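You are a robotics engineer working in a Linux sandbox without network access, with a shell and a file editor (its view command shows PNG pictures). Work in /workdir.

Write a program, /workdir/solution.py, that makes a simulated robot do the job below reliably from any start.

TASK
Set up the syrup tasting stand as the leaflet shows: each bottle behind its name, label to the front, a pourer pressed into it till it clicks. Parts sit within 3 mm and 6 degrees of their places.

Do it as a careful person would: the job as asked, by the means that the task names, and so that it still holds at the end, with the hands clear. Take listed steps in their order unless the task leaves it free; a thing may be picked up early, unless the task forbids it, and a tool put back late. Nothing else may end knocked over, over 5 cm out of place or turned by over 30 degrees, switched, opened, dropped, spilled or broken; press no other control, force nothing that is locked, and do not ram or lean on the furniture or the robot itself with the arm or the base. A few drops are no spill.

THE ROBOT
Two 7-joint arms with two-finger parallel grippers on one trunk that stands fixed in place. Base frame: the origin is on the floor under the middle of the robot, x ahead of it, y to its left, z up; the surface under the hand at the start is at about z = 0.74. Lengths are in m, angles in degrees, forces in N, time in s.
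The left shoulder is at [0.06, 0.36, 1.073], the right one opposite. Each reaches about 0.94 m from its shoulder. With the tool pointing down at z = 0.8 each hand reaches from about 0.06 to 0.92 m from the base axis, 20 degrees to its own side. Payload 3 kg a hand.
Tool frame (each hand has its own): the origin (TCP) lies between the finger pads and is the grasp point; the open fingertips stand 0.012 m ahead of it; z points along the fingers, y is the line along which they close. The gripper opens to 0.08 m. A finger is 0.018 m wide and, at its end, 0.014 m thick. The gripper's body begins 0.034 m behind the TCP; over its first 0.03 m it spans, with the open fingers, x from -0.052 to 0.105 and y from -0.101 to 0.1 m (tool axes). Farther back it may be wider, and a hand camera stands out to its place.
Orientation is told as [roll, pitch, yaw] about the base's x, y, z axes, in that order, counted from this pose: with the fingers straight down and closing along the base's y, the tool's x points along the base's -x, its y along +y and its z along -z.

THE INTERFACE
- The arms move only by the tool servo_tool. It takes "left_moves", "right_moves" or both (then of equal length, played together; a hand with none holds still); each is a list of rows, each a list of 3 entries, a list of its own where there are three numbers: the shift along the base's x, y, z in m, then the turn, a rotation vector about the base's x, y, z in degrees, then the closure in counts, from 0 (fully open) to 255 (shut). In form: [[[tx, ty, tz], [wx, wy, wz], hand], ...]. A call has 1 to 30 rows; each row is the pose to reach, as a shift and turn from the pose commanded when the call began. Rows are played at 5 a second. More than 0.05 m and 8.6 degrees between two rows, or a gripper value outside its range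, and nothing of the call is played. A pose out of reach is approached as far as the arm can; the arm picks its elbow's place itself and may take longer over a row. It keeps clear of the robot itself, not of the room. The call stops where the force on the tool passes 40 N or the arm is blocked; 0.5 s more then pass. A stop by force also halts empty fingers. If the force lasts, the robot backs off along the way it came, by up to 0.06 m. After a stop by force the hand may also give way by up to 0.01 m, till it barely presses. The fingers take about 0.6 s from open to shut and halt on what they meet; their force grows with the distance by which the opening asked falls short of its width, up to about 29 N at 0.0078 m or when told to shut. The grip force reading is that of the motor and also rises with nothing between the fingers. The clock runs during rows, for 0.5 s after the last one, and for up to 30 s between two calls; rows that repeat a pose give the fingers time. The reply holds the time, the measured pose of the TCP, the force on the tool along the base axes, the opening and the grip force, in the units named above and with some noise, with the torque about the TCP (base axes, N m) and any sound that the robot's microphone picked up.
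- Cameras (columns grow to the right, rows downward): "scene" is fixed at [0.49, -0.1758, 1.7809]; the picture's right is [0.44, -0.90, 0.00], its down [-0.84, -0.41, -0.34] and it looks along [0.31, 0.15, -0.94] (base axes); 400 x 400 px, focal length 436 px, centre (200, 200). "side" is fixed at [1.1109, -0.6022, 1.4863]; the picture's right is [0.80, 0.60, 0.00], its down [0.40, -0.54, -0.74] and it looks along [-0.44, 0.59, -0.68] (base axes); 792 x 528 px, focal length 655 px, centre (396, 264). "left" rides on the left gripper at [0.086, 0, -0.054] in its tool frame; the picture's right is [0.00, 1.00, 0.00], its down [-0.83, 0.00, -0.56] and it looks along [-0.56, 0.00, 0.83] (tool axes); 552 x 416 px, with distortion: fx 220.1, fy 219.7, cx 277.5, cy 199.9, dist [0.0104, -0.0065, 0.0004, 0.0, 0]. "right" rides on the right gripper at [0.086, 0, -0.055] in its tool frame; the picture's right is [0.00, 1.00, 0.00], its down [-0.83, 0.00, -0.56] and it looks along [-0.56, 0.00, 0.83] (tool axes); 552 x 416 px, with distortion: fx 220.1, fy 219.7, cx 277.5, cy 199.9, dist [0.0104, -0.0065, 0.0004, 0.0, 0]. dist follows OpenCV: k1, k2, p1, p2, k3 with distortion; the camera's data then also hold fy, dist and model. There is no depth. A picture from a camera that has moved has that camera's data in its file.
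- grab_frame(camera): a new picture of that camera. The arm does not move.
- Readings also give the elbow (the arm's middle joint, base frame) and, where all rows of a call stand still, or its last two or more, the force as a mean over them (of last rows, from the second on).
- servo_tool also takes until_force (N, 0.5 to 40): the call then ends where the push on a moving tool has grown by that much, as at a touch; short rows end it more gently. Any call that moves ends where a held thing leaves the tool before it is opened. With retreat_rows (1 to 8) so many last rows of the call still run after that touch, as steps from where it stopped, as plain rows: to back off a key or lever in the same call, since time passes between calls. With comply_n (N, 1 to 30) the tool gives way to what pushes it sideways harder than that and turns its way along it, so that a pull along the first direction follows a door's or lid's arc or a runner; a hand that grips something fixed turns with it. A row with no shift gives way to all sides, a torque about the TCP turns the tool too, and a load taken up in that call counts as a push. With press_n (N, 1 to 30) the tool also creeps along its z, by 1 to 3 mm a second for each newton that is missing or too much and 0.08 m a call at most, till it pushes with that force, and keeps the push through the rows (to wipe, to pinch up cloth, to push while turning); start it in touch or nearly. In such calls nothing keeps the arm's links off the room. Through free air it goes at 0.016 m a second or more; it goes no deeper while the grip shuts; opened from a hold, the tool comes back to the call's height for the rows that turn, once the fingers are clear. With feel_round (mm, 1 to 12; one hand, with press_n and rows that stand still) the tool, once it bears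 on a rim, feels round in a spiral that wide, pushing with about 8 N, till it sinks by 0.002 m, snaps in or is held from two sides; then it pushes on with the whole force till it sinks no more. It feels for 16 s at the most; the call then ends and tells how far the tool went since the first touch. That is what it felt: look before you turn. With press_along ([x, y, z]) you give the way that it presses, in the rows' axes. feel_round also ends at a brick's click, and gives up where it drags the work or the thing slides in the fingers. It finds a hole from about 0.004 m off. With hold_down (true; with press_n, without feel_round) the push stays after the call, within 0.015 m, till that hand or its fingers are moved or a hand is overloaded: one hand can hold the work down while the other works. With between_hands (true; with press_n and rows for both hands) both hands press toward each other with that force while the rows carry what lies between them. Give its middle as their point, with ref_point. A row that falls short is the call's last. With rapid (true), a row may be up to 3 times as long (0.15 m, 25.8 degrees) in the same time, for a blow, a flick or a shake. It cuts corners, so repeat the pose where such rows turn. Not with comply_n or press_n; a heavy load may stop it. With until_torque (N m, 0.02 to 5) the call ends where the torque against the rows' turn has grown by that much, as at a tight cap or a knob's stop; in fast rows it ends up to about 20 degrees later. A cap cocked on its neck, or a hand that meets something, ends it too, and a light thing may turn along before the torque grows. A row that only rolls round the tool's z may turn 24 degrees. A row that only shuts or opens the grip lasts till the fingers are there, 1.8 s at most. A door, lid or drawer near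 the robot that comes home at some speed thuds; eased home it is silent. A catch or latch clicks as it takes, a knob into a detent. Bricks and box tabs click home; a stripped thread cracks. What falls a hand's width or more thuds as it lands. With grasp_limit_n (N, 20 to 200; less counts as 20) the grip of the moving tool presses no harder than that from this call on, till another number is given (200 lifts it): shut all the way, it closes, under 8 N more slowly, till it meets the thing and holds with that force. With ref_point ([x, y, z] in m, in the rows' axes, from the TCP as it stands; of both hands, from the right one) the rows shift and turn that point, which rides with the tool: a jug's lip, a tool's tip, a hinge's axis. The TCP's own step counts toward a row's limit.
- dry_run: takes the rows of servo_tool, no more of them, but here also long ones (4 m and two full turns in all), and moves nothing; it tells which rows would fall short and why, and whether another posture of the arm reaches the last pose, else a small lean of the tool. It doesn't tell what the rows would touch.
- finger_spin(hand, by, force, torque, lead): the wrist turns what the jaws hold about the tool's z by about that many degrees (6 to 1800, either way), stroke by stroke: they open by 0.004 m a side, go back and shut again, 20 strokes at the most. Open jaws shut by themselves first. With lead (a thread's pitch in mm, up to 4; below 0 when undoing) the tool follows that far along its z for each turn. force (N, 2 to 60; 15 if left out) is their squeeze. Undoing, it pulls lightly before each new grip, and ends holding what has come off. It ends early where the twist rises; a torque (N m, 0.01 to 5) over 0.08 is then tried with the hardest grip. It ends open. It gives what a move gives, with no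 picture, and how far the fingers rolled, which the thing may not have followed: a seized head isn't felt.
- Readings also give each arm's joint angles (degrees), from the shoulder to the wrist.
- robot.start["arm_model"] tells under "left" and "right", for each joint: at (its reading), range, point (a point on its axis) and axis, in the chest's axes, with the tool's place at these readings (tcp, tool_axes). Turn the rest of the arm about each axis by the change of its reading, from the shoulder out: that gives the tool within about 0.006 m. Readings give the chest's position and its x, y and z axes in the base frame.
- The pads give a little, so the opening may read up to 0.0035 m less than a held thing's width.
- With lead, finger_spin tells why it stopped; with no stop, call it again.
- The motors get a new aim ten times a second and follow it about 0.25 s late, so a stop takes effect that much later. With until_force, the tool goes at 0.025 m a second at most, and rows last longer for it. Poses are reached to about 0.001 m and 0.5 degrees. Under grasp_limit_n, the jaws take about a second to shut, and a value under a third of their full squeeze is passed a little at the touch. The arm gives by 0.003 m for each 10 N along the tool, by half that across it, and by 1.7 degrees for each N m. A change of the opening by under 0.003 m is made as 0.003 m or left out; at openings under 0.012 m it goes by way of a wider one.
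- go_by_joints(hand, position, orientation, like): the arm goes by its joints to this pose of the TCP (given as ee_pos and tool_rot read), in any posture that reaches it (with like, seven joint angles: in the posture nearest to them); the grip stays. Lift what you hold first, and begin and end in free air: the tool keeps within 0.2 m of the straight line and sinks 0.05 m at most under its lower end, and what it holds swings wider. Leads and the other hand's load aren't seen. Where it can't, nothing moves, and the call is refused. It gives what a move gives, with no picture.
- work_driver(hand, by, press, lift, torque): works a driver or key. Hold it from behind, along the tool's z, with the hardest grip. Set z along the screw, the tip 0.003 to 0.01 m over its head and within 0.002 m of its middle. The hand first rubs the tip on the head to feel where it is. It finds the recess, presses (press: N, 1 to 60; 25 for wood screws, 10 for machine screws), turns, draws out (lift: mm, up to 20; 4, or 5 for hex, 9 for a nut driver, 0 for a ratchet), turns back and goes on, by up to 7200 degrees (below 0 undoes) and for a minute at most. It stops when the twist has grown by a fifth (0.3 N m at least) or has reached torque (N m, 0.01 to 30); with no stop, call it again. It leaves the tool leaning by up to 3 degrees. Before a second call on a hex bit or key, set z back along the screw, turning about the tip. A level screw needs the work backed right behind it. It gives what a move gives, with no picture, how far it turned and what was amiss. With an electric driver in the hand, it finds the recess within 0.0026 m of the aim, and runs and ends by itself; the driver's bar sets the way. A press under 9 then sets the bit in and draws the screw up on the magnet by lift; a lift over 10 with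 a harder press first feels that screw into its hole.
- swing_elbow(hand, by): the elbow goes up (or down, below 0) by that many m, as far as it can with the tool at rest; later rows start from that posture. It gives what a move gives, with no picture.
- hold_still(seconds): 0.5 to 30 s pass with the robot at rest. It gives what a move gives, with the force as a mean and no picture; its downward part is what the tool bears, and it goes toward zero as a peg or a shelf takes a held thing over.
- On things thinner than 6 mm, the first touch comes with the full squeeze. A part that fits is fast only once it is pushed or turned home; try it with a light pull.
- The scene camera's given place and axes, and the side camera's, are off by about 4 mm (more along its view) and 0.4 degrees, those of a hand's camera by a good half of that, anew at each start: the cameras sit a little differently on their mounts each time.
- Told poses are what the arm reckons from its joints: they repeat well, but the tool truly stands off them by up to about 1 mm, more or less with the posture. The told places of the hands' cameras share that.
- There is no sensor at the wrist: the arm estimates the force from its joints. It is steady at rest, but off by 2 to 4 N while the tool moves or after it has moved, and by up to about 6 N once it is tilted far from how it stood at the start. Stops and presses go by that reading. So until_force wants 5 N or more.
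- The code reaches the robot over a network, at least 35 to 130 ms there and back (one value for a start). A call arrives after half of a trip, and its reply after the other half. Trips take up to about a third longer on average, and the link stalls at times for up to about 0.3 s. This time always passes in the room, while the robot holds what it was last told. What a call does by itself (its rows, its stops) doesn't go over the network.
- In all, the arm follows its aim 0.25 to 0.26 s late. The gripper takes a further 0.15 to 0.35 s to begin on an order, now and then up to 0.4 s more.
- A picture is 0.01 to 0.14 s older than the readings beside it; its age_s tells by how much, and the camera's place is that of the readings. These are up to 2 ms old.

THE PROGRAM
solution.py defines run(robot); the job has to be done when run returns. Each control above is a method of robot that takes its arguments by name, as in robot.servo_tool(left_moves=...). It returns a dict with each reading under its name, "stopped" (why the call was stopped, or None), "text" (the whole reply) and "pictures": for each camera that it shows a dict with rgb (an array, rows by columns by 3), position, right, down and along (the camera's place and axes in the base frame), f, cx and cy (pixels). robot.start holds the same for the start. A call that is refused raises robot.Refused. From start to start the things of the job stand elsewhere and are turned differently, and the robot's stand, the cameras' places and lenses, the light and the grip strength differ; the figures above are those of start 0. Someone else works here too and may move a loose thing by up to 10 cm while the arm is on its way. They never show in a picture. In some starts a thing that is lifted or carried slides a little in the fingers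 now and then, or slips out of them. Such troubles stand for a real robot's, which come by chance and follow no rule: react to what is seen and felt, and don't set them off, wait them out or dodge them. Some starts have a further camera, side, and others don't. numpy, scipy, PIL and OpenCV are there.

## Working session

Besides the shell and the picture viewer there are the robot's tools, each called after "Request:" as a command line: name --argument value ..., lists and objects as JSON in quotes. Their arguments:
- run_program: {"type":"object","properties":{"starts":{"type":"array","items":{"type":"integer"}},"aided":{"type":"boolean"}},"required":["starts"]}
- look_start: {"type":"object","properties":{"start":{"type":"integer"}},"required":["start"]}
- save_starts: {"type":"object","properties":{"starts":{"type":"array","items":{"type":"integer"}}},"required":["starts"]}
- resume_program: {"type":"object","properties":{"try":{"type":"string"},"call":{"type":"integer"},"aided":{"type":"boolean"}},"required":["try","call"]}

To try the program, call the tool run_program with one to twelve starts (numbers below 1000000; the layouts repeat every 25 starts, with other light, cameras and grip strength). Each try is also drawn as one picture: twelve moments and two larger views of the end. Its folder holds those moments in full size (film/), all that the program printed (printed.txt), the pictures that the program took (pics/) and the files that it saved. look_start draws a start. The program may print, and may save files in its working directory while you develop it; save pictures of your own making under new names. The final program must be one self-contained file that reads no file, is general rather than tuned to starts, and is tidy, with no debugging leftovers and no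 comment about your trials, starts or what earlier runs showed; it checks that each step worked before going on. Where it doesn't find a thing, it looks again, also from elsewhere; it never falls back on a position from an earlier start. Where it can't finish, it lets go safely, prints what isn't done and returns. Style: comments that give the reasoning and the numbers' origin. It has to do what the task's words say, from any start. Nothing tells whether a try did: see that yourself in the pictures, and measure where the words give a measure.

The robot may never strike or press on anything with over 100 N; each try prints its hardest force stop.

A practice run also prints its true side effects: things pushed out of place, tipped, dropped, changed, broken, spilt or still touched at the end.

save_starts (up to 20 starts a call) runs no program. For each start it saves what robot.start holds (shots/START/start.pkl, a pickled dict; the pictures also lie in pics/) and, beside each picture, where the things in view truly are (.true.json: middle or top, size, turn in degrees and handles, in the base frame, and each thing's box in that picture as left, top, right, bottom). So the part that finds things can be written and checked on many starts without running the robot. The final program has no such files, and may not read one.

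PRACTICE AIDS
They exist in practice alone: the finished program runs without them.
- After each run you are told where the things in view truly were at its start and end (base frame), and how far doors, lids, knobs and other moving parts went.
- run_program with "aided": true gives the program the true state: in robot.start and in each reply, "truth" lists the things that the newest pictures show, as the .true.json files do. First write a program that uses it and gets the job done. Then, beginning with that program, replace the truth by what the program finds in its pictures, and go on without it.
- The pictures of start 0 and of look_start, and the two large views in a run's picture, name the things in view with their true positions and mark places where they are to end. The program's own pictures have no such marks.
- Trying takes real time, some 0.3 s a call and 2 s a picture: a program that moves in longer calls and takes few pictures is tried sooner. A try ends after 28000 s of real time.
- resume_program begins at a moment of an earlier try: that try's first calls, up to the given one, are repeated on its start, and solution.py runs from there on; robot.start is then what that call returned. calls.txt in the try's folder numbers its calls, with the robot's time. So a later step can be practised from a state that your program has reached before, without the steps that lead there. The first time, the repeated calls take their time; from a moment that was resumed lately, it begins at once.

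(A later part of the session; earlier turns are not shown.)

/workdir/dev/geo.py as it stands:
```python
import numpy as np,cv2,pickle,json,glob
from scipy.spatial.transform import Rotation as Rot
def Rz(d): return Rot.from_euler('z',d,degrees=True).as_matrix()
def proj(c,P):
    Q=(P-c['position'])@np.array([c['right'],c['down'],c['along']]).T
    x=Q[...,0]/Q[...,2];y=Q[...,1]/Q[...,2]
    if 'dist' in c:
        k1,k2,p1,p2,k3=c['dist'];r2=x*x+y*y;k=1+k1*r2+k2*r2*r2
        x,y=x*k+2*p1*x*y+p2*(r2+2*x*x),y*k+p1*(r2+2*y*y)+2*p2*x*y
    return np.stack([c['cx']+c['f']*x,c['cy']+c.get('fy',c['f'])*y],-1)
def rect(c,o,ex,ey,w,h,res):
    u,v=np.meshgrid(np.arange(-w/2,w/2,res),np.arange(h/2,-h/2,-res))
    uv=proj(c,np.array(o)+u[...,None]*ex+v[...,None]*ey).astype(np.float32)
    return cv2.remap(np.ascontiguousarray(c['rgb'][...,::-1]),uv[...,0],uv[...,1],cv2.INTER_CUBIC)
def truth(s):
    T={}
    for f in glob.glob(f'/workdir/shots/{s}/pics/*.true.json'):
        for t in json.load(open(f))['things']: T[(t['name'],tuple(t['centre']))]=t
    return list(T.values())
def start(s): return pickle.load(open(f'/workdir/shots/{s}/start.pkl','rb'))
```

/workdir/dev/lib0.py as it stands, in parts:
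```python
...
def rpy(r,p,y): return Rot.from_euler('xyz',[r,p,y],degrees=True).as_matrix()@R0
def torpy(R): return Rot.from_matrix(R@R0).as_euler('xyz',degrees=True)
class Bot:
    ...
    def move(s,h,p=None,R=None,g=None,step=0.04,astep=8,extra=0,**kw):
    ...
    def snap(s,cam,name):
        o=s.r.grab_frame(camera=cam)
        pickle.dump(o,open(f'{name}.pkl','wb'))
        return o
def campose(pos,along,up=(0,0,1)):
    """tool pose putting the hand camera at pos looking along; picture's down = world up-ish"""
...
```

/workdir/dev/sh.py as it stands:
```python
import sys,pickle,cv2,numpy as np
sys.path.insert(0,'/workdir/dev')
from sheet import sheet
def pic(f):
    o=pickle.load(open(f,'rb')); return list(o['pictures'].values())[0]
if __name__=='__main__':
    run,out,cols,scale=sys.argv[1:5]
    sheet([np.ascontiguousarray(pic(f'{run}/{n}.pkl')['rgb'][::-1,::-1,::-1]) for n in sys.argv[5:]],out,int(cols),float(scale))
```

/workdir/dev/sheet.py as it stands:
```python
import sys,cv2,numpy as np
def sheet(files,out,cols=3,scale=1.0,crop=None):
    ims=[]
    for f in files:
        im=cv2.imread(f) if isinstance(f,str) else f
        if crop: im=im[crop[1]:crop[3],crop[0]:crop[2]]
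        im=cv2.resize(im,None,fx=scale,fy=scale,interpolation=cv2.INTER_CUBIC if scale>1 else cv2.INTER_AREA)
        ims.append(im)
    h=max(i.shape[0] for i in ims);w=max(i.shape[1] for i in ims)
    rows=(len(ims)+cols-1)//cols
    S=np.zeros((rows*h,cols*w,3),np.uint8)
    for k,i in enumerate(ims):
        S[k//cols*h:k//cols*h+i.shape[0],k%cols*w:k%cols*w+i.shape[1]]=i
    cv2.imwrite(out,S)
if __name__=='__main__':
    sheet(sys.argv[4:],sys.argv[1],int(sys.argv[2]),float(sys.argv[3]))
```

View /workdir/v/a.png

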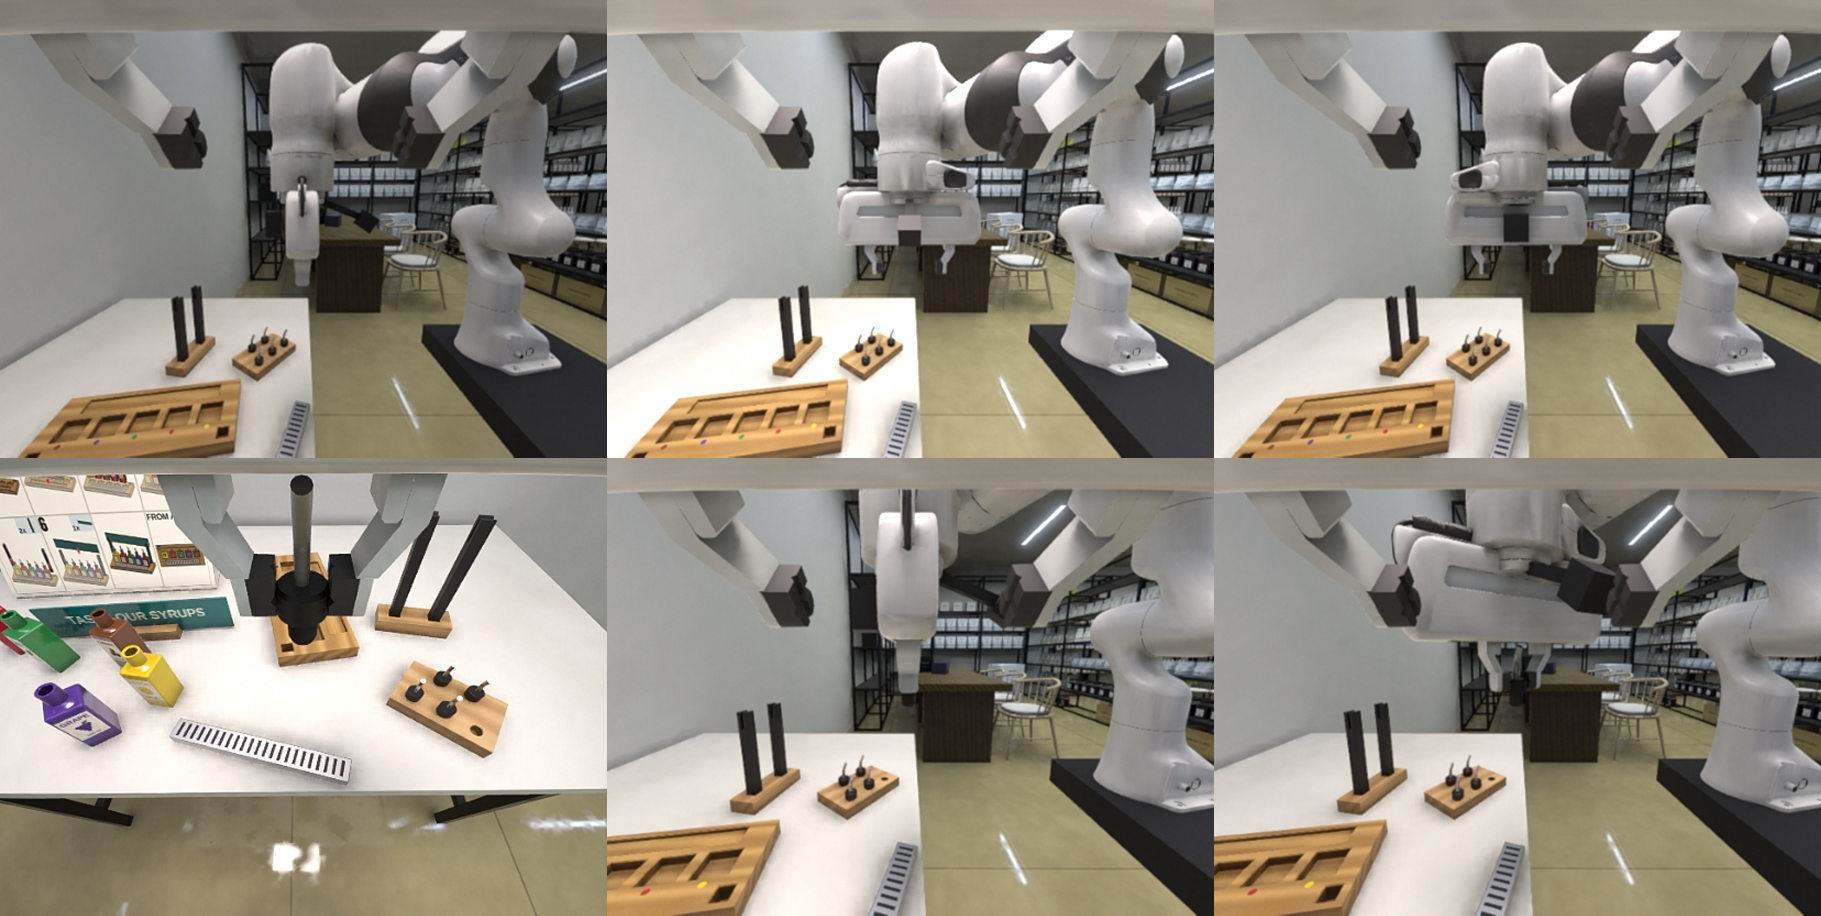

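View /workdir/v/b.png

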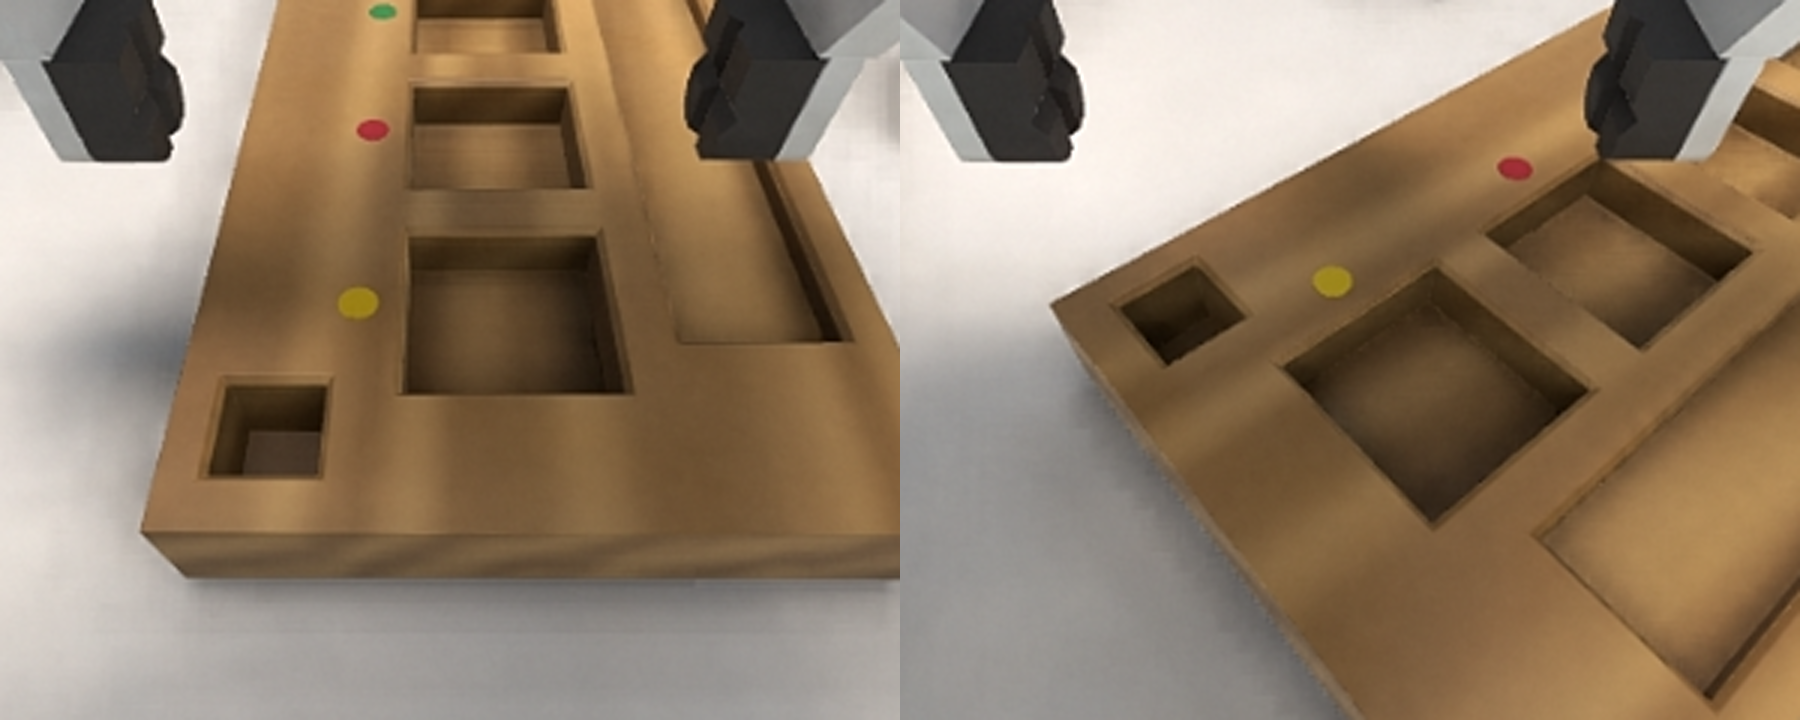

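```bash
cd /workdir/dev; cat >> geo.py <<'E'
def ruled(c,o,ex,ey,w,h,res,step=0.01):
    im=rect(c,o,np.array(ex,float),np.array(ey,float),w,h,res)
    ov=im.copy()
    for k in range(-50,51):
        x=int(round((w/2+k*step)/res));y=int(round((h/2+k*step)/res))
        col=(0,0,255) if k==0 else (255,255,0) if k%5==0 else (255,128,0)
        cv2.line(ov,(x,0),(x,9999),col,1);cv2.line(ov,(0,y),(9999,y),col,1)
    return cv2.addWeighted(im,.7,ov,.3,0)
E
python3 - <<'E'
from geo import *
from sh import pic
from sheet import sheet
ims=[ruled(pic(f'../runs/006_start0/{n}.pkl'),[.55,-.12,1.15],[-1,0,0],[0,0,1],.28,.32,.0005) for n in('h0','h1','h2')]
sheet(ims,'../v/a.png',3)
ims=[]
R=Rz(-107)
ims.append(ruled(pic('../runs/005_start1/t1.pkl'),np.array([.708,.422,.79])-R[:,1]*.02,R[:,0],[0,0,1],.06,.12,.00016))
ims.append(ruled(pic('../runs/005_start1/t1.pkl'),np.array([.708,.422,.79]),R[:,0],[0,0,1],.06,.12,.00016))
R=Rz(-89)
ims.append(ruled(pic('../runs/005_start1/p3.pkl'),np.array([.653,-.337,.79]),R[:,1],[0,0,1],.06,.12,.00016))
R=Rz(0)
ims.append(ruled(pic('../runs/006_start0/q2.pkl'),np.array([.55,-.12,1.0]),-R[:,1],[0,0,1],.06,.12,.00016))
sheet(ims,'../v/b.png',4)
E
```

```text
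(no output)
```

View /workdir/v/a.png

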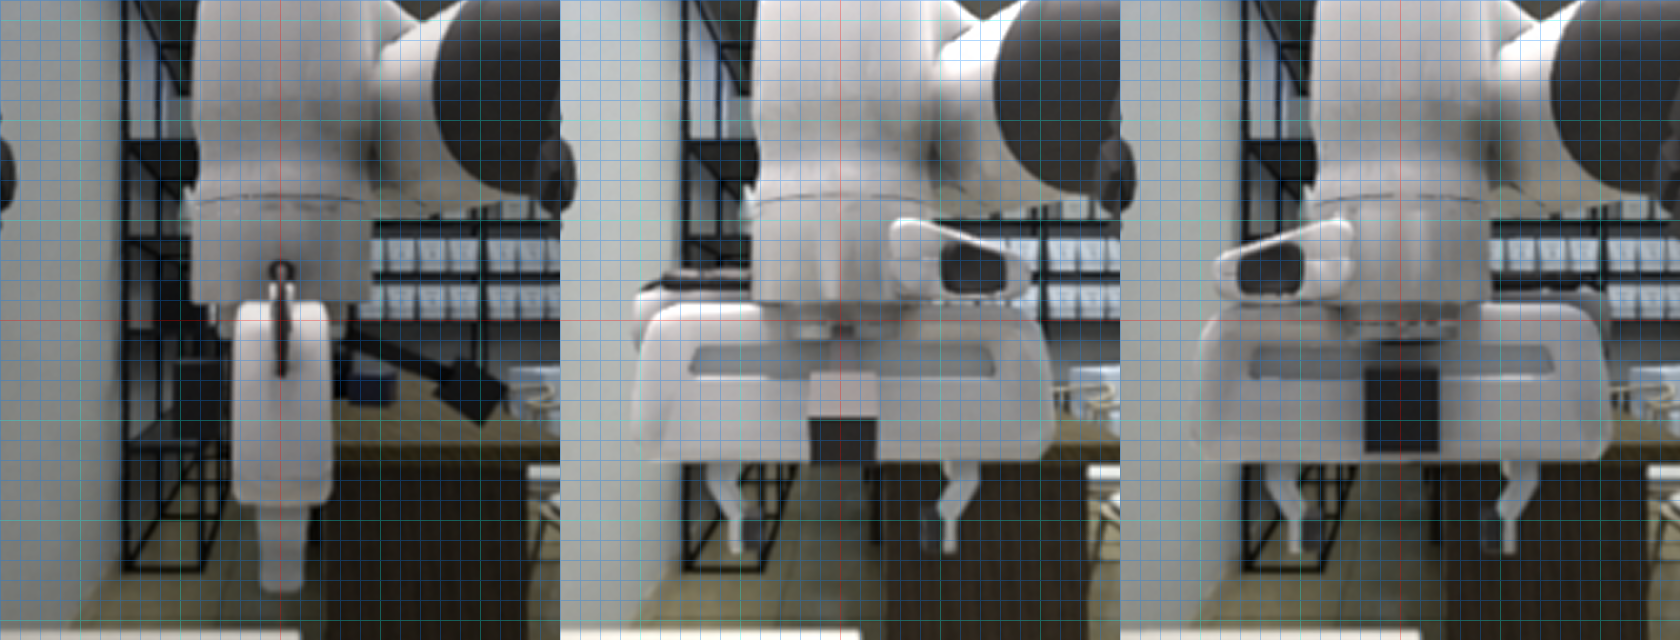

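View /workdir/v/b.png

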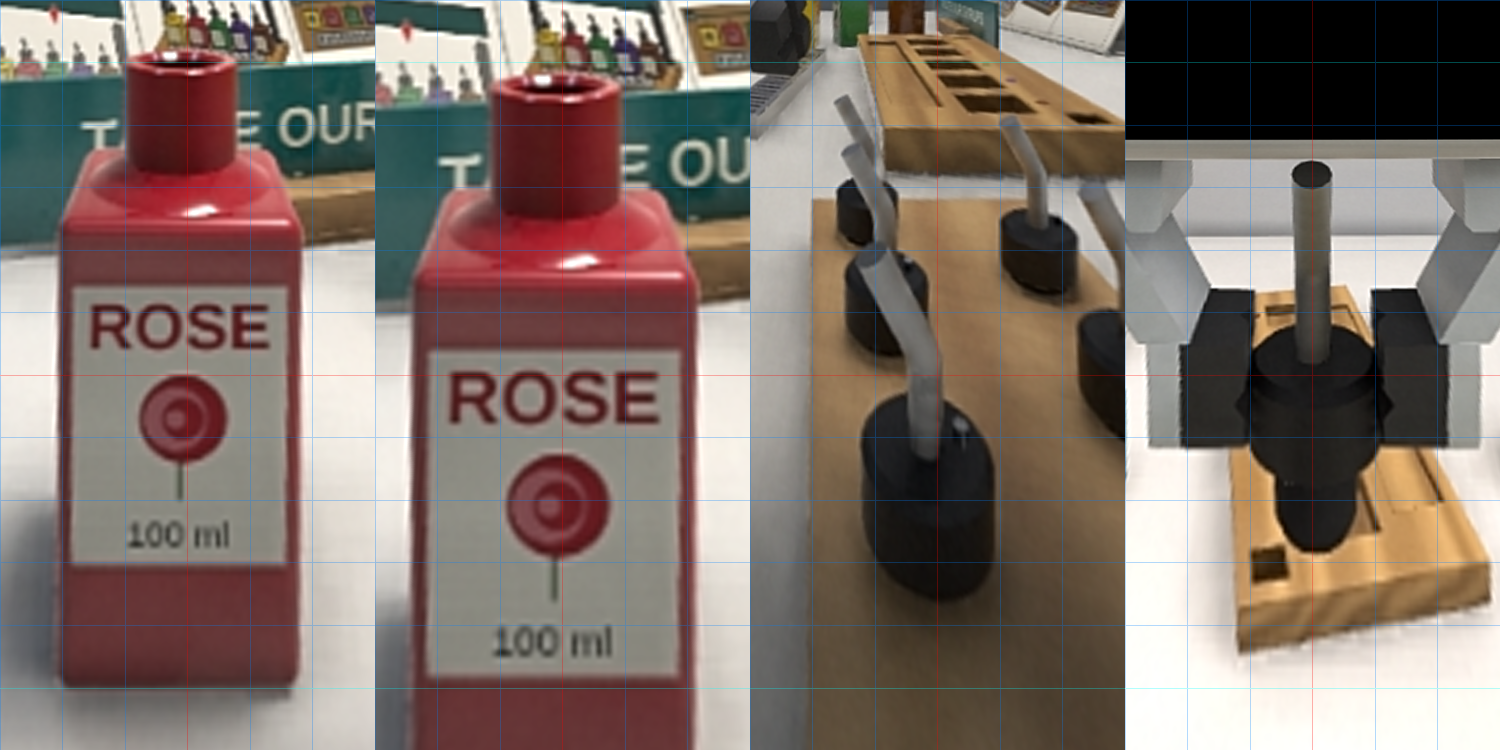

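```bash
cd /workdir/dev; python3 - <<'E'
from geo import *
from sheet import sheet
ims=[]
res=0.0036
for s in range(25):
    T=truth(s);d=start(s)['pictures']
    im=rect(d['scene'],[.82,0.05,.74],np.array([0,-1,0]),np.array([1,0,0]),1.4,.86,res)
    px=lambda x,y:(int((0.75-y)/res*16),int((1.25-x)/res*16))
    for sy in(.36,-.36):
        cv2.circle(im,px(.06,sy),int(.80/res*16),(0,0,255) if sy>0 else (255,0,0),1,cv2.LINE_AA,4)
    cv2.line(im,px(.52,-1),px(.52,1),(0,255,255),1,cv2.LINE_AA,4)
    cv2.putText(im,str(s),(5,20),0,.7,(0,255,0),2)
    ims.append(im)
sheet(ims,'../v/a.png',5)
E
```

```text
(no output)
```

View /workdir/v/a.png

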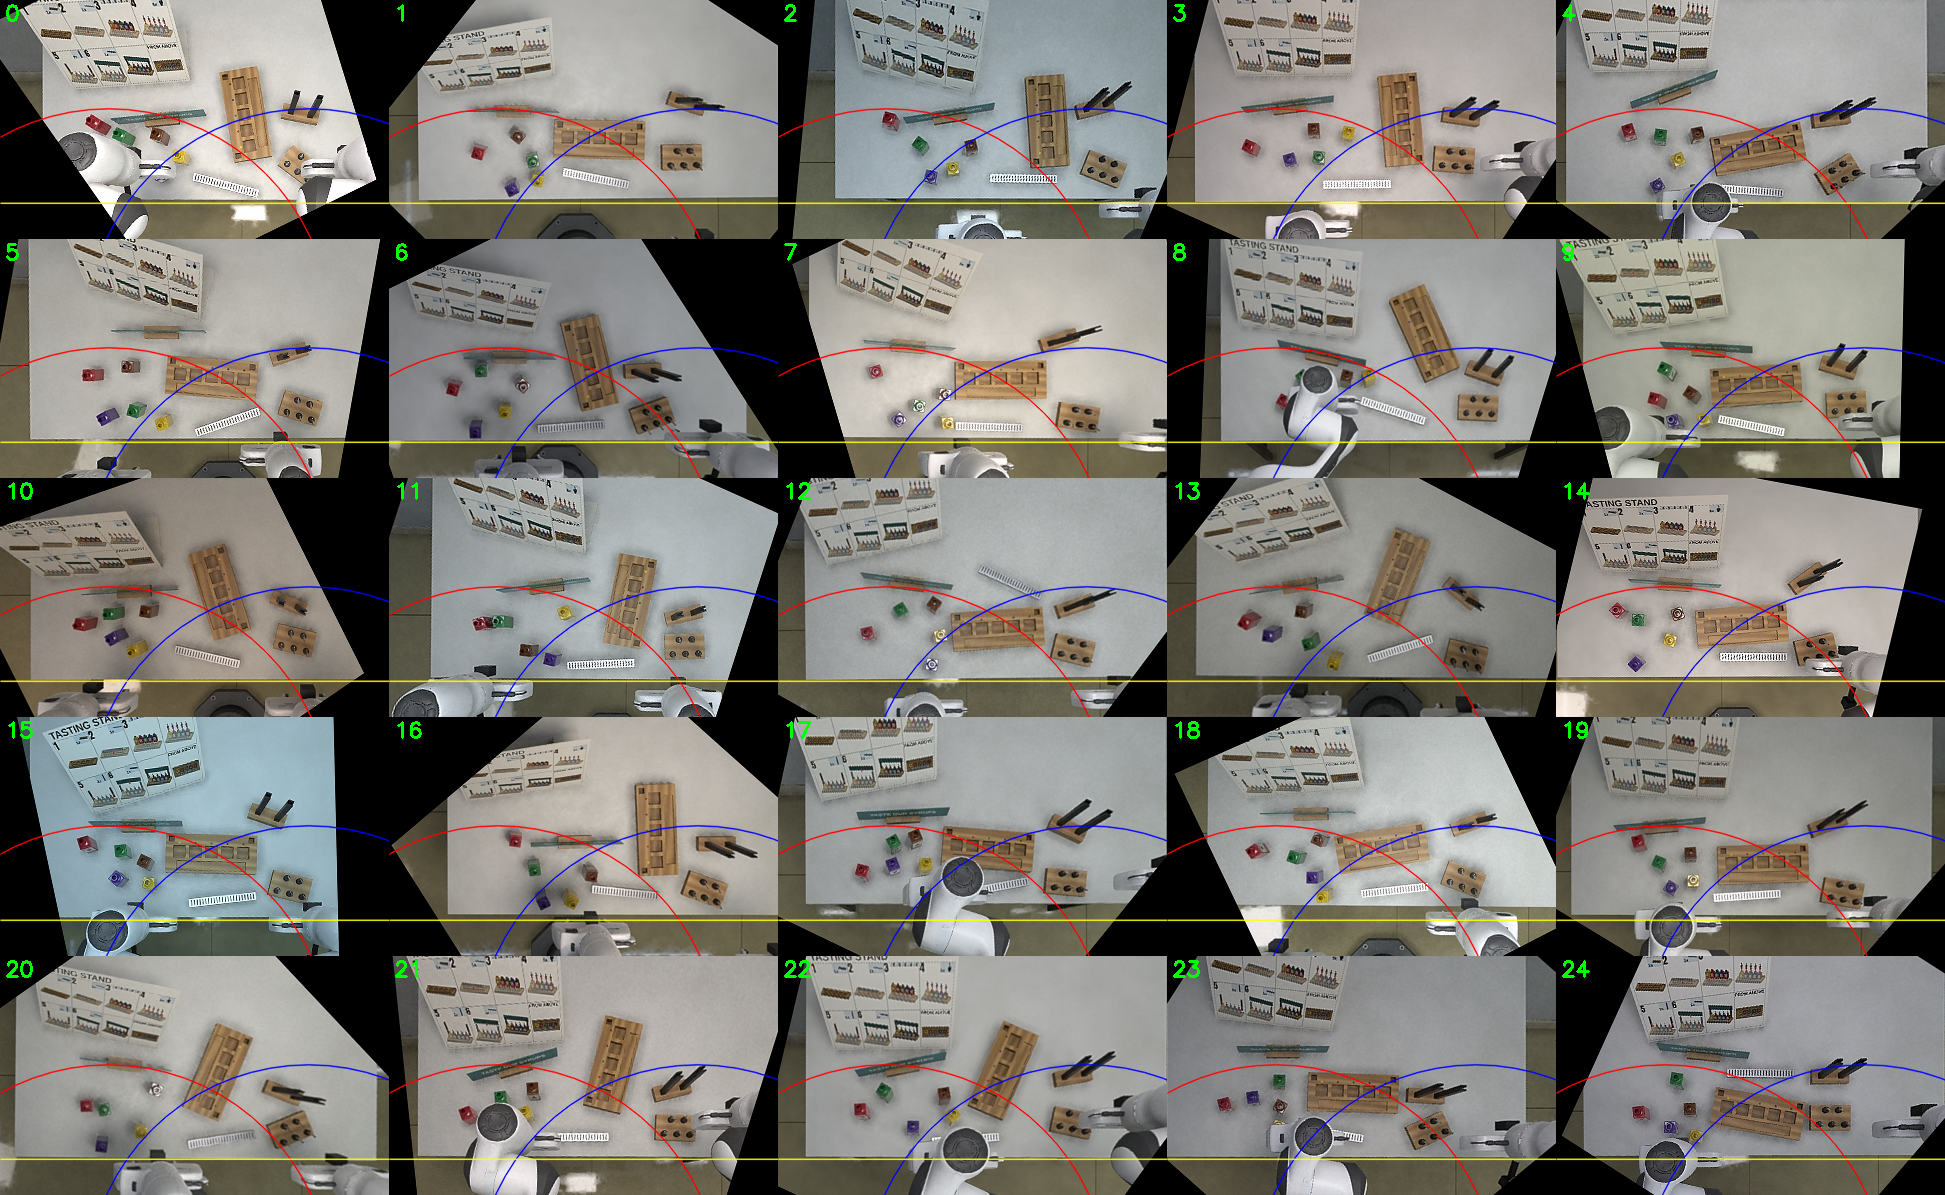

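```bash
cd /workdir; cat >> dev/lib0.py <<'E'
def look(b,h,target,dist,az,el,name):
    a,e=np.radians([az,el])
    al=np.array([np.cos(a)*np.cos(e),np.sin(a)*np.cos(e),-np.sin(e)])
    p,R=campose(np.array(target)-al*dist,al,up=(np.cos(a)*np.sin(e),np.sin(a)*np.sin(e),np.cos(e)))
    b.move(h,p,R,extra=1)
    b.snap(h,name)
def Rz(d): return Rot.from_euler('z',d,degrees=True).as_matrix()
def G(w): return int(round(255*(1-w/0.08)))
def show(o,h,tag=''): print(tag,o['clock'],(o['stopped'] or '')[:20],o[h+'_ee_pos'],o[h+'_tool_rot'],'F',o[h+'_force'],o[h+'_ft_torque'],'w',o[h+'_grip_width'],o[h+'_grasp_force'], [l[:200] for l in o['text'].split('chest axes')[1].split('\n')[1:] if not l.startswith('stopped in')])
E
sed -i "s/print('STOP\/short'.*/print('STOP\/short',h,round(err,4)) if not o['stopped'] else None/" dev/lib0.py
cat > /tmp/body.py <<'E'
def run(robot):
    b=Bot(robot)
    T=robot.start['truth']
    if isinstance(T,dict): T=T['things']
    get=lambda n:[t for t in T if n in t['name']]
    B=np.array(get('base')[0]['centre']);B[2]=.766;yb=get('base')[0]['yaw'];RB=Rz(yb)
    m=get('mint')[0];p=np.array(m['centre']);p[2]=.835
    h='left'
    b.move('right',[0.55,-0.35,1.05])
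    b.move(h,p+[0,0,.08],rpy(0,0,m['yaw']+90),g=G(.04),extra=1);b.snap(h,'m0')
    b.move(h,p,step=.02);b.snap(h,'m1')
    show(robot.hold_still(seconds=1),h,'empty')
    show(b.move(h,g=255,extra=5),h,'grip');b.snap(h,'m2')
    show(b.move(h,p+[0,0,.11],step=.02,extra=3),h,'lift');b.snap(h,'m3')
    q=B+RB@[0,.006,.095]
    b.move(h,q+[0,0,.09],rpy(0,0,yb+90))
    show(b.move(h,q+[0,0,.006],extra=3),h,'above');b.snap(h,'m4')
    for d in ([.003,0],[-.003,0],[0,.003],[0,-.003],[.002,0],[-.002,0],[0,.002],[0,-.002],[0,0]):
        b.move(h,q+RB@[*d,.004])
        show(b.move(h,q+RB@[*d,-.016],step=.003,until_force=7),h,f'ins {d}')
        if d!=[0,0]: b.move(h,b.p[h]*[1,1,0]+[0,0,q[2]+.004],step=.01)
    b.snap(h,'m5')
    b.move(h,g=G(.04),extra=3);b.move(h,b.p[h]+[0,0,.06]);b.snap(h,'m6')
    # sign
    s=get('tasting sign')[0];S=np.array(s['centre']);RS=Rz(s['yaw']);S[2]=.797
    S=S-RS[:,0]*0.03
    Rt=Rot.from_rotvec(RS[:,0]*27,degrees=True).as_matrix()@rpy(0,0,s['yaw'])
    print(torpy(Rt),Rt[:,2])
    b.move(h,[.75,.25,1.0],rpy(0,0,-45))
    b.move(h,[.8,.22,.96],Rt)
    h='right'
    pr=sorted(get('syrup'),key=lambda t:t['centre'][0])[0];p=np.array(pr['centre']);p[2]=.785
    b.move(h,p+[0,0,.08],rpy(0,0,pr['yaw']+90),g=G(.012),extra=1);b.snap(h,'p0')
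    show(b.move(h,p-[0,0,.01],until_force=6),h,'collar top')
    b.move(h,b.p[h]+[0,0,.002])
    show(b.move(h,g=255,extra=5),h,'grip');b.snap(h,'p1')
    b.move(h,b.p[h]+[0,0,.02],step=.005)
    b.move(h,b.p[h]*[1,1,0]+[0,0,.95]);b.snap(h,'p2')
    q=B+RB@[0,.006,0];q[2]=.852+.012+.024
    b.move(h,q+[0,0,.06],rpy(0,0,yb+90))
    show(b.move(h,q+[0,0,.008],extra=3),h,'above');b.snap(h,'p3')
    for k in range(20):
        show(b.move(h,q+[0,0,.002-.0012*k],extra=2),h,f'press {k}')
        if b.last[h+'_force'][2]>30 or b.last['stopped']:break
    b.snap(h,'p4')
    b.move(h,b.p[h]+[0,0,.008],g=G(.014),extra=3);b.move(h,b.p[h]+[0,0,.06]);b.snap(h,'p5')
    po=sorted(get('post'),key=lambda t:t['centre'][1])[0];p=np.array(po['centre']);p[2]=.908
    b.move(h,[.7,-.3,1.0])
    b.move(h,p+[0,0,.05],rpy(0,-10,po['yaw']+90),g=G(.04),extra=1);b.snap(h,'s0')
    b.move(h,p,step=.02)
    show(b.move(h,g=255,extra=5),h,'grip');b.snap(h,'s1')
    show(b.move(h,p+[0,0,.05],step=.008,extra=3),h,'lift');b.snap(h,'s2')
    q=B+RB@[.14,.05,0];q[2]=.908+.02
    b.move(h,q+[0,0,.03],rpy(0,-10,yb+90))
    show(b.move(h,q+[0,0,.006],extra=3),h,'above');b.snap(h,'s3')
    show(b.move(h,q+[0,0,-.024],step=.003,until_force=7),h,'ins');b.snap(h,'s4')
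    b.move(h,g=G(.04),extra=3);b.move(h,b.p[h]+[0,0,.06]);b.snap(h,'s5')
    b.move(h,[.6,-.3,1.05],rpy(0,0,0))
    look(b,h,[.9,.1,.8],.32,60,30,'n0')
    h='left'
    b.move(h,S-Rt[:,2]*.04,Rt,g=G(.03),extra=1);b.snap(h,'n1')
    show(b.move(h,S,step=.01),h,'sign');b.snap('right','n2')
    show(b.move(h,g=255,extra=5),h,'grip');b.snap('right','n3');b.snap(h,'n4')
    show(b.move(h,S-Rt[:,2]*.03,step=.003,extra=2),h,'lift');b.snap('right','n5')
    show(b.move(h,[.8,.25,.92],rpy(0,0,s['yaw']),extra=3),h,'lift');b.snap('right','n6');b.snap(h,'n7')
E
cat dev/lib0.py /tmp/body.py > solution.py
```

```text
(no output)
```

Request:
run_program --starts '[5]' --aided true

```text
start 5: the program ran to its end; ended at 129 s after 112 calls; force stops 0; side effects: ts sign is still touched; picture: runs/007_start5/film.png
truly, at the start (base frame, m): tasting stand base middle [0.748, -0.009, 0.753], turned -95.0 degrees; lemon taster bottle middle [0.597, 0.154, 0.789], turned -74.0 degrees; rose taster bottle middle [0.762, 0.4, 0.789], turned 89.0 degrees; mint taster bottle middle [0.64, 0.25, 0.789], turned -109.0 degrees; grape taster bottle middle [0.617, 0.35, 0.789], turned -61.0 degrees; caramel taster bottle middle [0.79, 0.269, 0.789], turned -92.0 degrees; sign post middle [0.819, -0.25, 0.833], turned -72.0 degrees; sign post middle [0.841, -0.316, 0.833], turned -72.0 degrees; drip grid middle [0.591, -0.064, 0.748], turned 109.0 degrees; tasting sign middle [0.911, 0.168, 0.775], turned -91.0 degrees; syrup pourer middle [0.628, -0.272, 0.779], turned -108.0 degrees; syrup pourer middle [0.614, -0.315, 0.779], turned -108.0 degrees; syrup pourer middle [0.6, -0.357, 0.779], turned -108.0 degrees; syrup pourer middle [0.668, -0.309, 0.779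], turned -108.0 degrees; syrup pourer middle [0.654, -0.352, 0.779], turned -108.0 degrees; pourer block middle [0.638, -0.323, 0.75], turned -108.0 degrees
truly, at the end (base frame, m): tasting stand base middle [0.748, -0.009, 0.753], turned -95.0 degrees; lemon taster bottle middle [0.597, 0.154, 0.789], turned -74.0 degrees; rose taster bottle middle [0.762, 0.4, 0.789], turned 89.0 degrees; mint taster bottle middle [0.799, -0.013, 0.786], turned -95.0 degrees; grape taster bottle middle [0.617, 0.35, 0.789], turned -61.0 degrees; caramel taster bottle middle [0.79, 0.269, 0.789], turned -92.0 degrees; sign post middle [0.786, -0.241, 0.833], turned -95.0 degrees; sign post middle [0.782, -0.343, 0.773], turned 85.0 degrees; drip grid middle [0.591, -0.064, 0.748], turned 109.0 degrees; tasting sign middle [0.8, 0.221, 0.895], turned -91.0 degrees; syrup pourer middle [0.628, -0.272, 0.779], turned -108.0 degrees; syrup pourer middle [0.614, -0.315, 0.779], turned -108.0 degrees; syrup pourer middle [0.686, -0.013, 0.77], turned -90.0 degrees; syrup pourer middle [0.668, -0.309, 0.779], turned -108.0 degrees; syrup pourer middle [0.654, -0.352, 0.779], turned -108.0 degrees; sign rest middle [0.925, 0.168, 0.75], turned -91.0 degrees
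 0.16, 0.04] w 0.0061 34.2 []
press 7 77.9  [0.754, -0.0097, 0.8818] [0.2, 0.0, -4.9] F [0.4, 0.8, 0.6] [-0.1, 0.16, 0.0] w 0.0061 34.4 []
press 8 79.1  [0.7541, -0.0098, 0.8802] [0.2, 0.0, -4.9] F [-0.1, 0.2, 0.5] [-0.04, 0.12, -0.01] w 0.0061 34.0 []
press 9 80.3  [0.7539, -0.0099, 0.8792] [0.2, 0.0, -4.9] F [-0.4, 0.1, 0.1] [-0.04, 0.11, -0.02] w 0.0061 33.6 []
press 10 81.5  [0.7542, -0.0097, 0.8779] [0.2, 0.0, -4.9] F [-0.8, 0.2, 0.6] [-0.06, 0.06, -0.05] w 0.0061 34.1 []
press 11 82.7  [0.754, -0.0098, 0.8769] [0.2, 0.0, -4.9] F [-0.3, -0.4, 0.1] [0.03, 0.1, -0.06] w 0.0061 34.6 []
press 12 83.8  [0.7544, -0.0098, 0.8755] [0.2, 0.0, -4.9] F [-0.4, -0.7, 0.1] [0.06, 0.12, -0.06] w 0.0061 33.9 []
press 13 85.0  [0.7542, -0.0098, 0.8745] [0.2, 0.0, -4.9] F [-0.5, -0.5, 0.6] [0.05, 0.07, -0.07] w 0.0061 33.6 []
press 14 86.2  [0.7541, -0.0097, 0.873] [0.2, 0.0, -4.9] F [-0.3, 0.0, 0.7] [0.01, 0.06, -0.1] w 0.0061 33.9 []
press 15 87.4  [0.7542, -0.0098, 0.8719] [0.2, 0.0, -4.9] F [-0.1, 0.5, 0.4] [-0.07, 0.03, -0.11] w 0.0061 34.2 []
press 16 88.6  [0.754, -0.0099, 0.8706] [0.2, 0.0, -4.9] F [-0.2, 0.5, 0.6] [-0.07, 0.01, -0.12] w 0.0061 33.9 []
press 17 89.8  [0.7542, -0.0097, 0.8695] [0.2, 0.0, -4.9] F [-0.3, 0.9, 0.8] [-0.1, 0.03, -0.08] w 0.0061 33.6 []
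press 18 91.0  [0.7544, -0.0097, 0.8683] [0.2, 0.0, -4.9] F [0.2, 0.6, 0.8] [-0.11, 0.09, -0.07] w 0.0061 33.7 []
press 19 92.1  [0.7541, -0.0097, 0.8673] [0.2, 0.0, -4.9] F [0.0, -0.1, 0.8] [-0.06, 0.09, -0.09] w 0.0061 33.7 []
grip 101.9  [0.841, -0.316, 0.9075] [0.0, -10.0, 17.9] F [-0.3, 0.2, 1.8] [-0.06, 0.02, -0.17] w 0.0179 34.2 []
lift 104.6  [0.8409, -0.316, 0.9579] [0.1, -10.0, 17.9] F [1.0, 0.0, -1.3] [-0.01, 0.14, -0.16] w 0.0179 34.2 []
STOP/short right 0.0214
above 107.7  [0.7879, -0.1524, 0.9553] [0.7, -10.7, -4.9] F [-1.3, -1.2, 29.6] [-0.14, 0.37, -0.15] w 0.0179 34.3 []
ins 109.0 stopped in row 3 (ri [0.7895, -0.1526, 0.9503] [0.6, -10.9, -5.0] F [0.8, 1.1, -1.6] [-0.21, 0.16, -0.14] w 0.0179 34.0 []
sign 121.4  [0.9108, 0.1975, 0.7968] [27.1, 0.1, -91.1] F [-1.0, -1.6, 0.2] [0.23, 0.09, 0.05] w 0.0298 0.0 []
STOP/short left 0.0051
grip 123.7  [0.9119, 0.1968, 0.8019] [27.6, 0.0, -91.2] F [0.6, -2.4, 5.8] [0.25, 0.09, -0.05] w 0.0035 33.8 []
STOP/short left 0.005
lift 126.6  [0.8964, 0.1992, 0.8191] [27.1, 0.1, -91.1] F [0.1, -2.1, -0.5] [0.3, 0.15, -0.08] w 0.0035 33.7 []
lift 128.7  [0.8004, 0.2496, 0.9197] [0.2, 0.1, -91.1] F [0.8, -2.0, -0.3] [0.31, 0.33, -0.16] w 0.0035 33.6 []
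```

```bash
cd /workdir; cat runs/007_start5/printed.txt
```

```text
empty 6.3  [0.6396, 0.2504, 0.8346] [0.0, 0.1, -18.8] F [-1.0, -2.7, 2.1] [0.33, 0.15, 0.02] w 0.04 0.0 []
grip 8.7  [0.6396, 0.2504, 0.8345] [0.1, 0.1, -18.8] F [-0.8, -2.7, 2.2] [0.37, 0.12, 0.03] w 0.0208 33.8 []
lift 11.2  [0.6399, 0.25, 0.9449] [0.0, 0.1, -18.9] F [-0.3, -1.7, -0.7] [0.24, 0.31, -0.02] w 0.0208 33.9 []
above 15.2  [0.7536, -0.0095, 0.867] [0.1, 0.0, -4.9] F [0.0, -1.6, -1.4] [0.24, 0.16, -0.13] w 0.0208 33.8 []
ins [0.003, 0] 17.7 stopped in row 5 (le [0.754, -0.011, 0.8578] [0.3, 0.0, -4.8] F [-0.6, 0.4, 1.0] [0.26, 0.07, 0.04] w 0.0208 34.2 []
ins [-0.003, 0] 21.7 stopped in row 7 (le [0.7535, -0.0085, 0.8478] [-0.2, 0.0, -4.9] F [-0.2, -2.0, 2.1] [0.24, 0.28, -0.04] w 0.0208 33.4 []
ins [0, 0.003] 25.8 stopped in row 7 (le [0.7572, -0.0093, 0.8484] [-0.1, 0.0, -4.9] F [1.4, -0.5, 1.5] [0.09, 0.28, 0.06] w 0.0208 33.7 []
ins [0, -0.003] 29.1 stopped in row 5 (le [0.7516, -0.0088, 0.8593] [-0.1, 0.0, -4.9] F [1.1, -2.9, 0.3] [0.45, 0.38, 0.1] w 0.0208 34.5 []
ins [0.002, 0] 32.2 stopped in row 5 (le [0.7542, -0.0113, 0.8591] [-0.1, 0.0, -4.9] F [0.2, -1.4, 1.5] [0.28, 0.12, 0.19] w 0.0208 33.9 []
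ins [-0.002, 0] 35.6 stopped in row 6 (le [0.754, -0.0089, 0.8588] [-0.2, 0.0, -4.9] F [0.9, -2.8, -2.2] [0.41, 0.08, -0.07] w 0.0208 34.6 []
ins [0, 0.002] 38.7 stopped in row 5 (le [0.7556, -0.009, 0.8584] [-0.2, 0.0, -4.9] F [-0.3, -1.8, 0.2] [0.23, -0.02, 0.13] w 0.0208 33.9 []
ins [0, -0.002] 42.0 stopped in row 6 (le [0.7525, -0.009, 0.8585] [-0.1, 0.0, -4.9] F [0.5, -1.9, 0.9] [0.27, 0.02, -0.18] w 0.0208 34.3 []
ins [0, 0] 45.2 stopped in row 5 (le [0.7536, -0.0097, 0.8584] [-0.1, 0.0, -4.9] F [-1.2, -0.4, 1.1] [0.19, 0.07, 0.04] w 0.0208 34.0 []
[ 2.70000000e+01 -1.27222187e-14 -9.10000000e+01] [ 0.45392135 -0.00792323 -0.89100652]
collar top 58.0 stopped in row 3 (ri [0.6, -0.3564, 0.7885] [-0.2, -0.1, -18.0] F [-0.3, -0.1, 0.4] [-0.09, -0.04, -0.16] w 0.0122 0.0 []
grip 61.0  [0.5997, -0.3565, 0.7905] [-0.2, -0.1, -18.0] F [-0.8, -0.2, -0.2] [-0.1, -0.05, -0.13] w 0.0061 33.9 []
above 68.3  [0.754, -0.01, 0.8963] [0.2, 0.0, -4.9] F [1.1, 0.1, -0.2] [-0.12, 0.11, -0.16] w 0.0061 33.7 []
press 0 69.6  [0.7543, -0.0101, 0.8896] [0.2, 0.0, -4.9] F [-0.3, -0.2, 0.6] [-0.03, 0.07, 0.05] w 0.0061 33.7 []
press 1 70.8  [0.7541, -0.0101, 0.8885] [0.2, 0.0, -4.9] F [0.0, 0.1, 0.1] [-0.06, 0.14, 0.02] w 0.0061 33.7 []
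press 2 72.0  [0.7539, -0.0099, 0.8876] [0.2, 0.0, -4.9] F [0.1, 0.8, 0.0] [-0.08, 0.16, 0.01] w 0.0061 34.4 []
press 3 73.2  [0.7542, -0.01, 0.8866] [0.2, 0.0, -4.9] F [0.0, 1.3, 0.7] [-0.14, 0.14, 0.02] w 0.0061 34.0 []
press 4 74.3  [0.754, -0.0101, 0.8852] [0.2, 0.0, -4.9] F [0.1, 0.8, 0.8] [-0.1, 0.16, 0.01] w 0.0061 33.9 []
press 5 75.5  [0.7543, -0.01, 0.884] [0.2, 0.0, -4.9] F [0.1, 1.0, 0.2] [-0.11, 0.12, 0.0] w 0.0061 34.1 []
press 6 76.7  [0.7541, -0.0099, 0.8828] [0.2, 0.0, -4.9] F [0.3, 0.8, 0.3] [-0.08, 0.16, 0.04] w 0.0061 34.2 []
press 7 77.9  [0.754, -0.0097, 0.8818] [0.2, 0.0, -4.9] F [0.4, 0.8, 0.6] [-0.1, 0.16, 0.0] w 0.0061 34.4 []
press 8 79.1  [0.7541, -0.0098, 0.8802] [0.2, 0.0, -4.9] F [-0.1, 0.2, 0.5] [-0.04, 0.12, -0.01] w 0.0061 34.0 []
press 9 80.3  [0.7539, -0.0099, 0.8792] [0.2, 0.0, -4.9] F [-0.4, 0.1, 0.1] [-0.04, 0.11, -0.02] w 0.0061 33.6 []
press 10 81.5  [0.7542, -0.0097, 0.8779] [0.2, 0.0, -4.9] F [-0.8, 0.2, 0.6] [-0.06, 0.06, -0.05] w 0.0061 34.1 []
press 11 82.7  [0.754, -0.0098, 0.8769] [0.2, 0.0, -4.9] F [-0.3, -0.4, 0.1] [0.03, 0.1, -0.06] w 0.0061 34.6 []
press 12 83.8  [0.7544, -0.0098, 0.8755] [0.2, 0.0, -4.9] F [-0.4, -0.7, 0.1] [0.06, 0.12, -0.06] w 0.0061 33.9 []
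press 13 85.0  [0.7542, -0.0098, 0.8745] [0.2, 0.0, -4.9] F [-0.5, -0.5, 0.6] [0.05, 0.07, -0.07] w 0.0061 33.6 []
press 14 86.2  [0.7541, -0.0097, 0.873] [0.2, 0.0, -4.9] F [-0.3, 0.0, 0.7] [0.01, 0.06, -0.1] w 0.0061 33.9 []
press 15 87.4  [0.7542, -0.0098, 0.8719] [0.2, 0.0, -4.9] F [-0.1, 0.5, 0.4] [-0.07, 0.03, -0.11] w 0.0061 34.2 []
press 16 88.6  [0.754, -0.0099, 0.8706] [0.2, 0.0, -4.9] F [-0.2, 0.5, 0.6] [-0.07, 0.01, -0.12] w 0.0061 33.9 []
press 17 89.8  [0.7542, -0.0097, 0.8695] [0.2, 0.0, -4.9] F [-0.3, 0.9, 0.8] [-0.1, 0.03, -0.08] w 0.0061 33.6 []
press 18 91.0  [0.7544, -0.0097, 0.8683] [0.2, 0.0, -4.9] F [0.2, 0.6, 0.8] [-0.11, 0.09, -0.07] w 0.0061 33.7 []
press 19 92.1  [0.7541, -0.0097, 0.8673] [0.2, 0.0, -4.9] F [0.0, -0.1, 0.8] [-0.06, 0.09, -0.09] w 0.0061 33.7 []
grip 101.9  [0.841, -0.316, 0.9075] [0.0, -10.0, 17.9] F [-0.3, 0.2, 1.8] [-0.06, 0.02, -0.17] w 0.0179 34.2 []
lift 104.6  [0.8409, -0.316, 0.9579] [0.1, -10.0, 17.9] F [1.0, 0.0, -1.3] [-0.01, 0.14, -0.16] w 0.0179 34.2 []
STOP/short right 0.0214
above 107.7  [0.7879, -0.1524, 0.9553] [0.7, -10.7, -4.9] F [-1.3, -1.2, 29.6] [-0.14, 0.37, -0.15] w 0.0179 34.3 []
ins 109.0 stopped in row 3 (ri [0.7895, -0.1526, 0.9503] [0.6, -10.9, -5.0] F [0.8, 1.1, -1.6] [-0.21, 0.16, -0.14] w 0.0179 34.0 []
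sign 121.4  [0.9108, 0.1975, 0.7968] [27.1, 0.1, -91.1] F [-1.0, -1.6, 0.2] [0.23, 0.09, 0.05] w 0.0298 0.0 []
STOP/short left 0.0051
grip 123.7  [0.9119, 0.1968, 0.8019] [27.6, 0.0, -91.2] F [0.6, -2.4, 5.8] [0.25, 0.09, -0.05] w 0.0035 33.8 []
STOP/short left 0.005
lift 126.6  [0.8964, 0.1992, 0.8191] [27.1, 0.1, -91.1] F [0.1, -2.1, -0.5] [0.3, 0.15, -0.08] w 0.0035 33.7 []
lift 128.7  [0.8004, 0.2496, 0.9197] [0.2, 0.1, -91.1] F [0.8, -2.0, -0.3] [0.31, 0.33, -0.16] w 0.0035 33.6 []
```

```bash
cd /workdir; python3 dev/sh.py runs/007_start5 v/a.png 4 0.85 m0 m2 m3 m4 m5 m6 p0 p1 p2 p3 p4 p5;python3 dev/sh.py runs/007_start5 v/b.png 4 0.85 s0 s1 s2 s3 s5 n0 n1 n3 n4 n5 n6 n7
```

```text
(no output)
```

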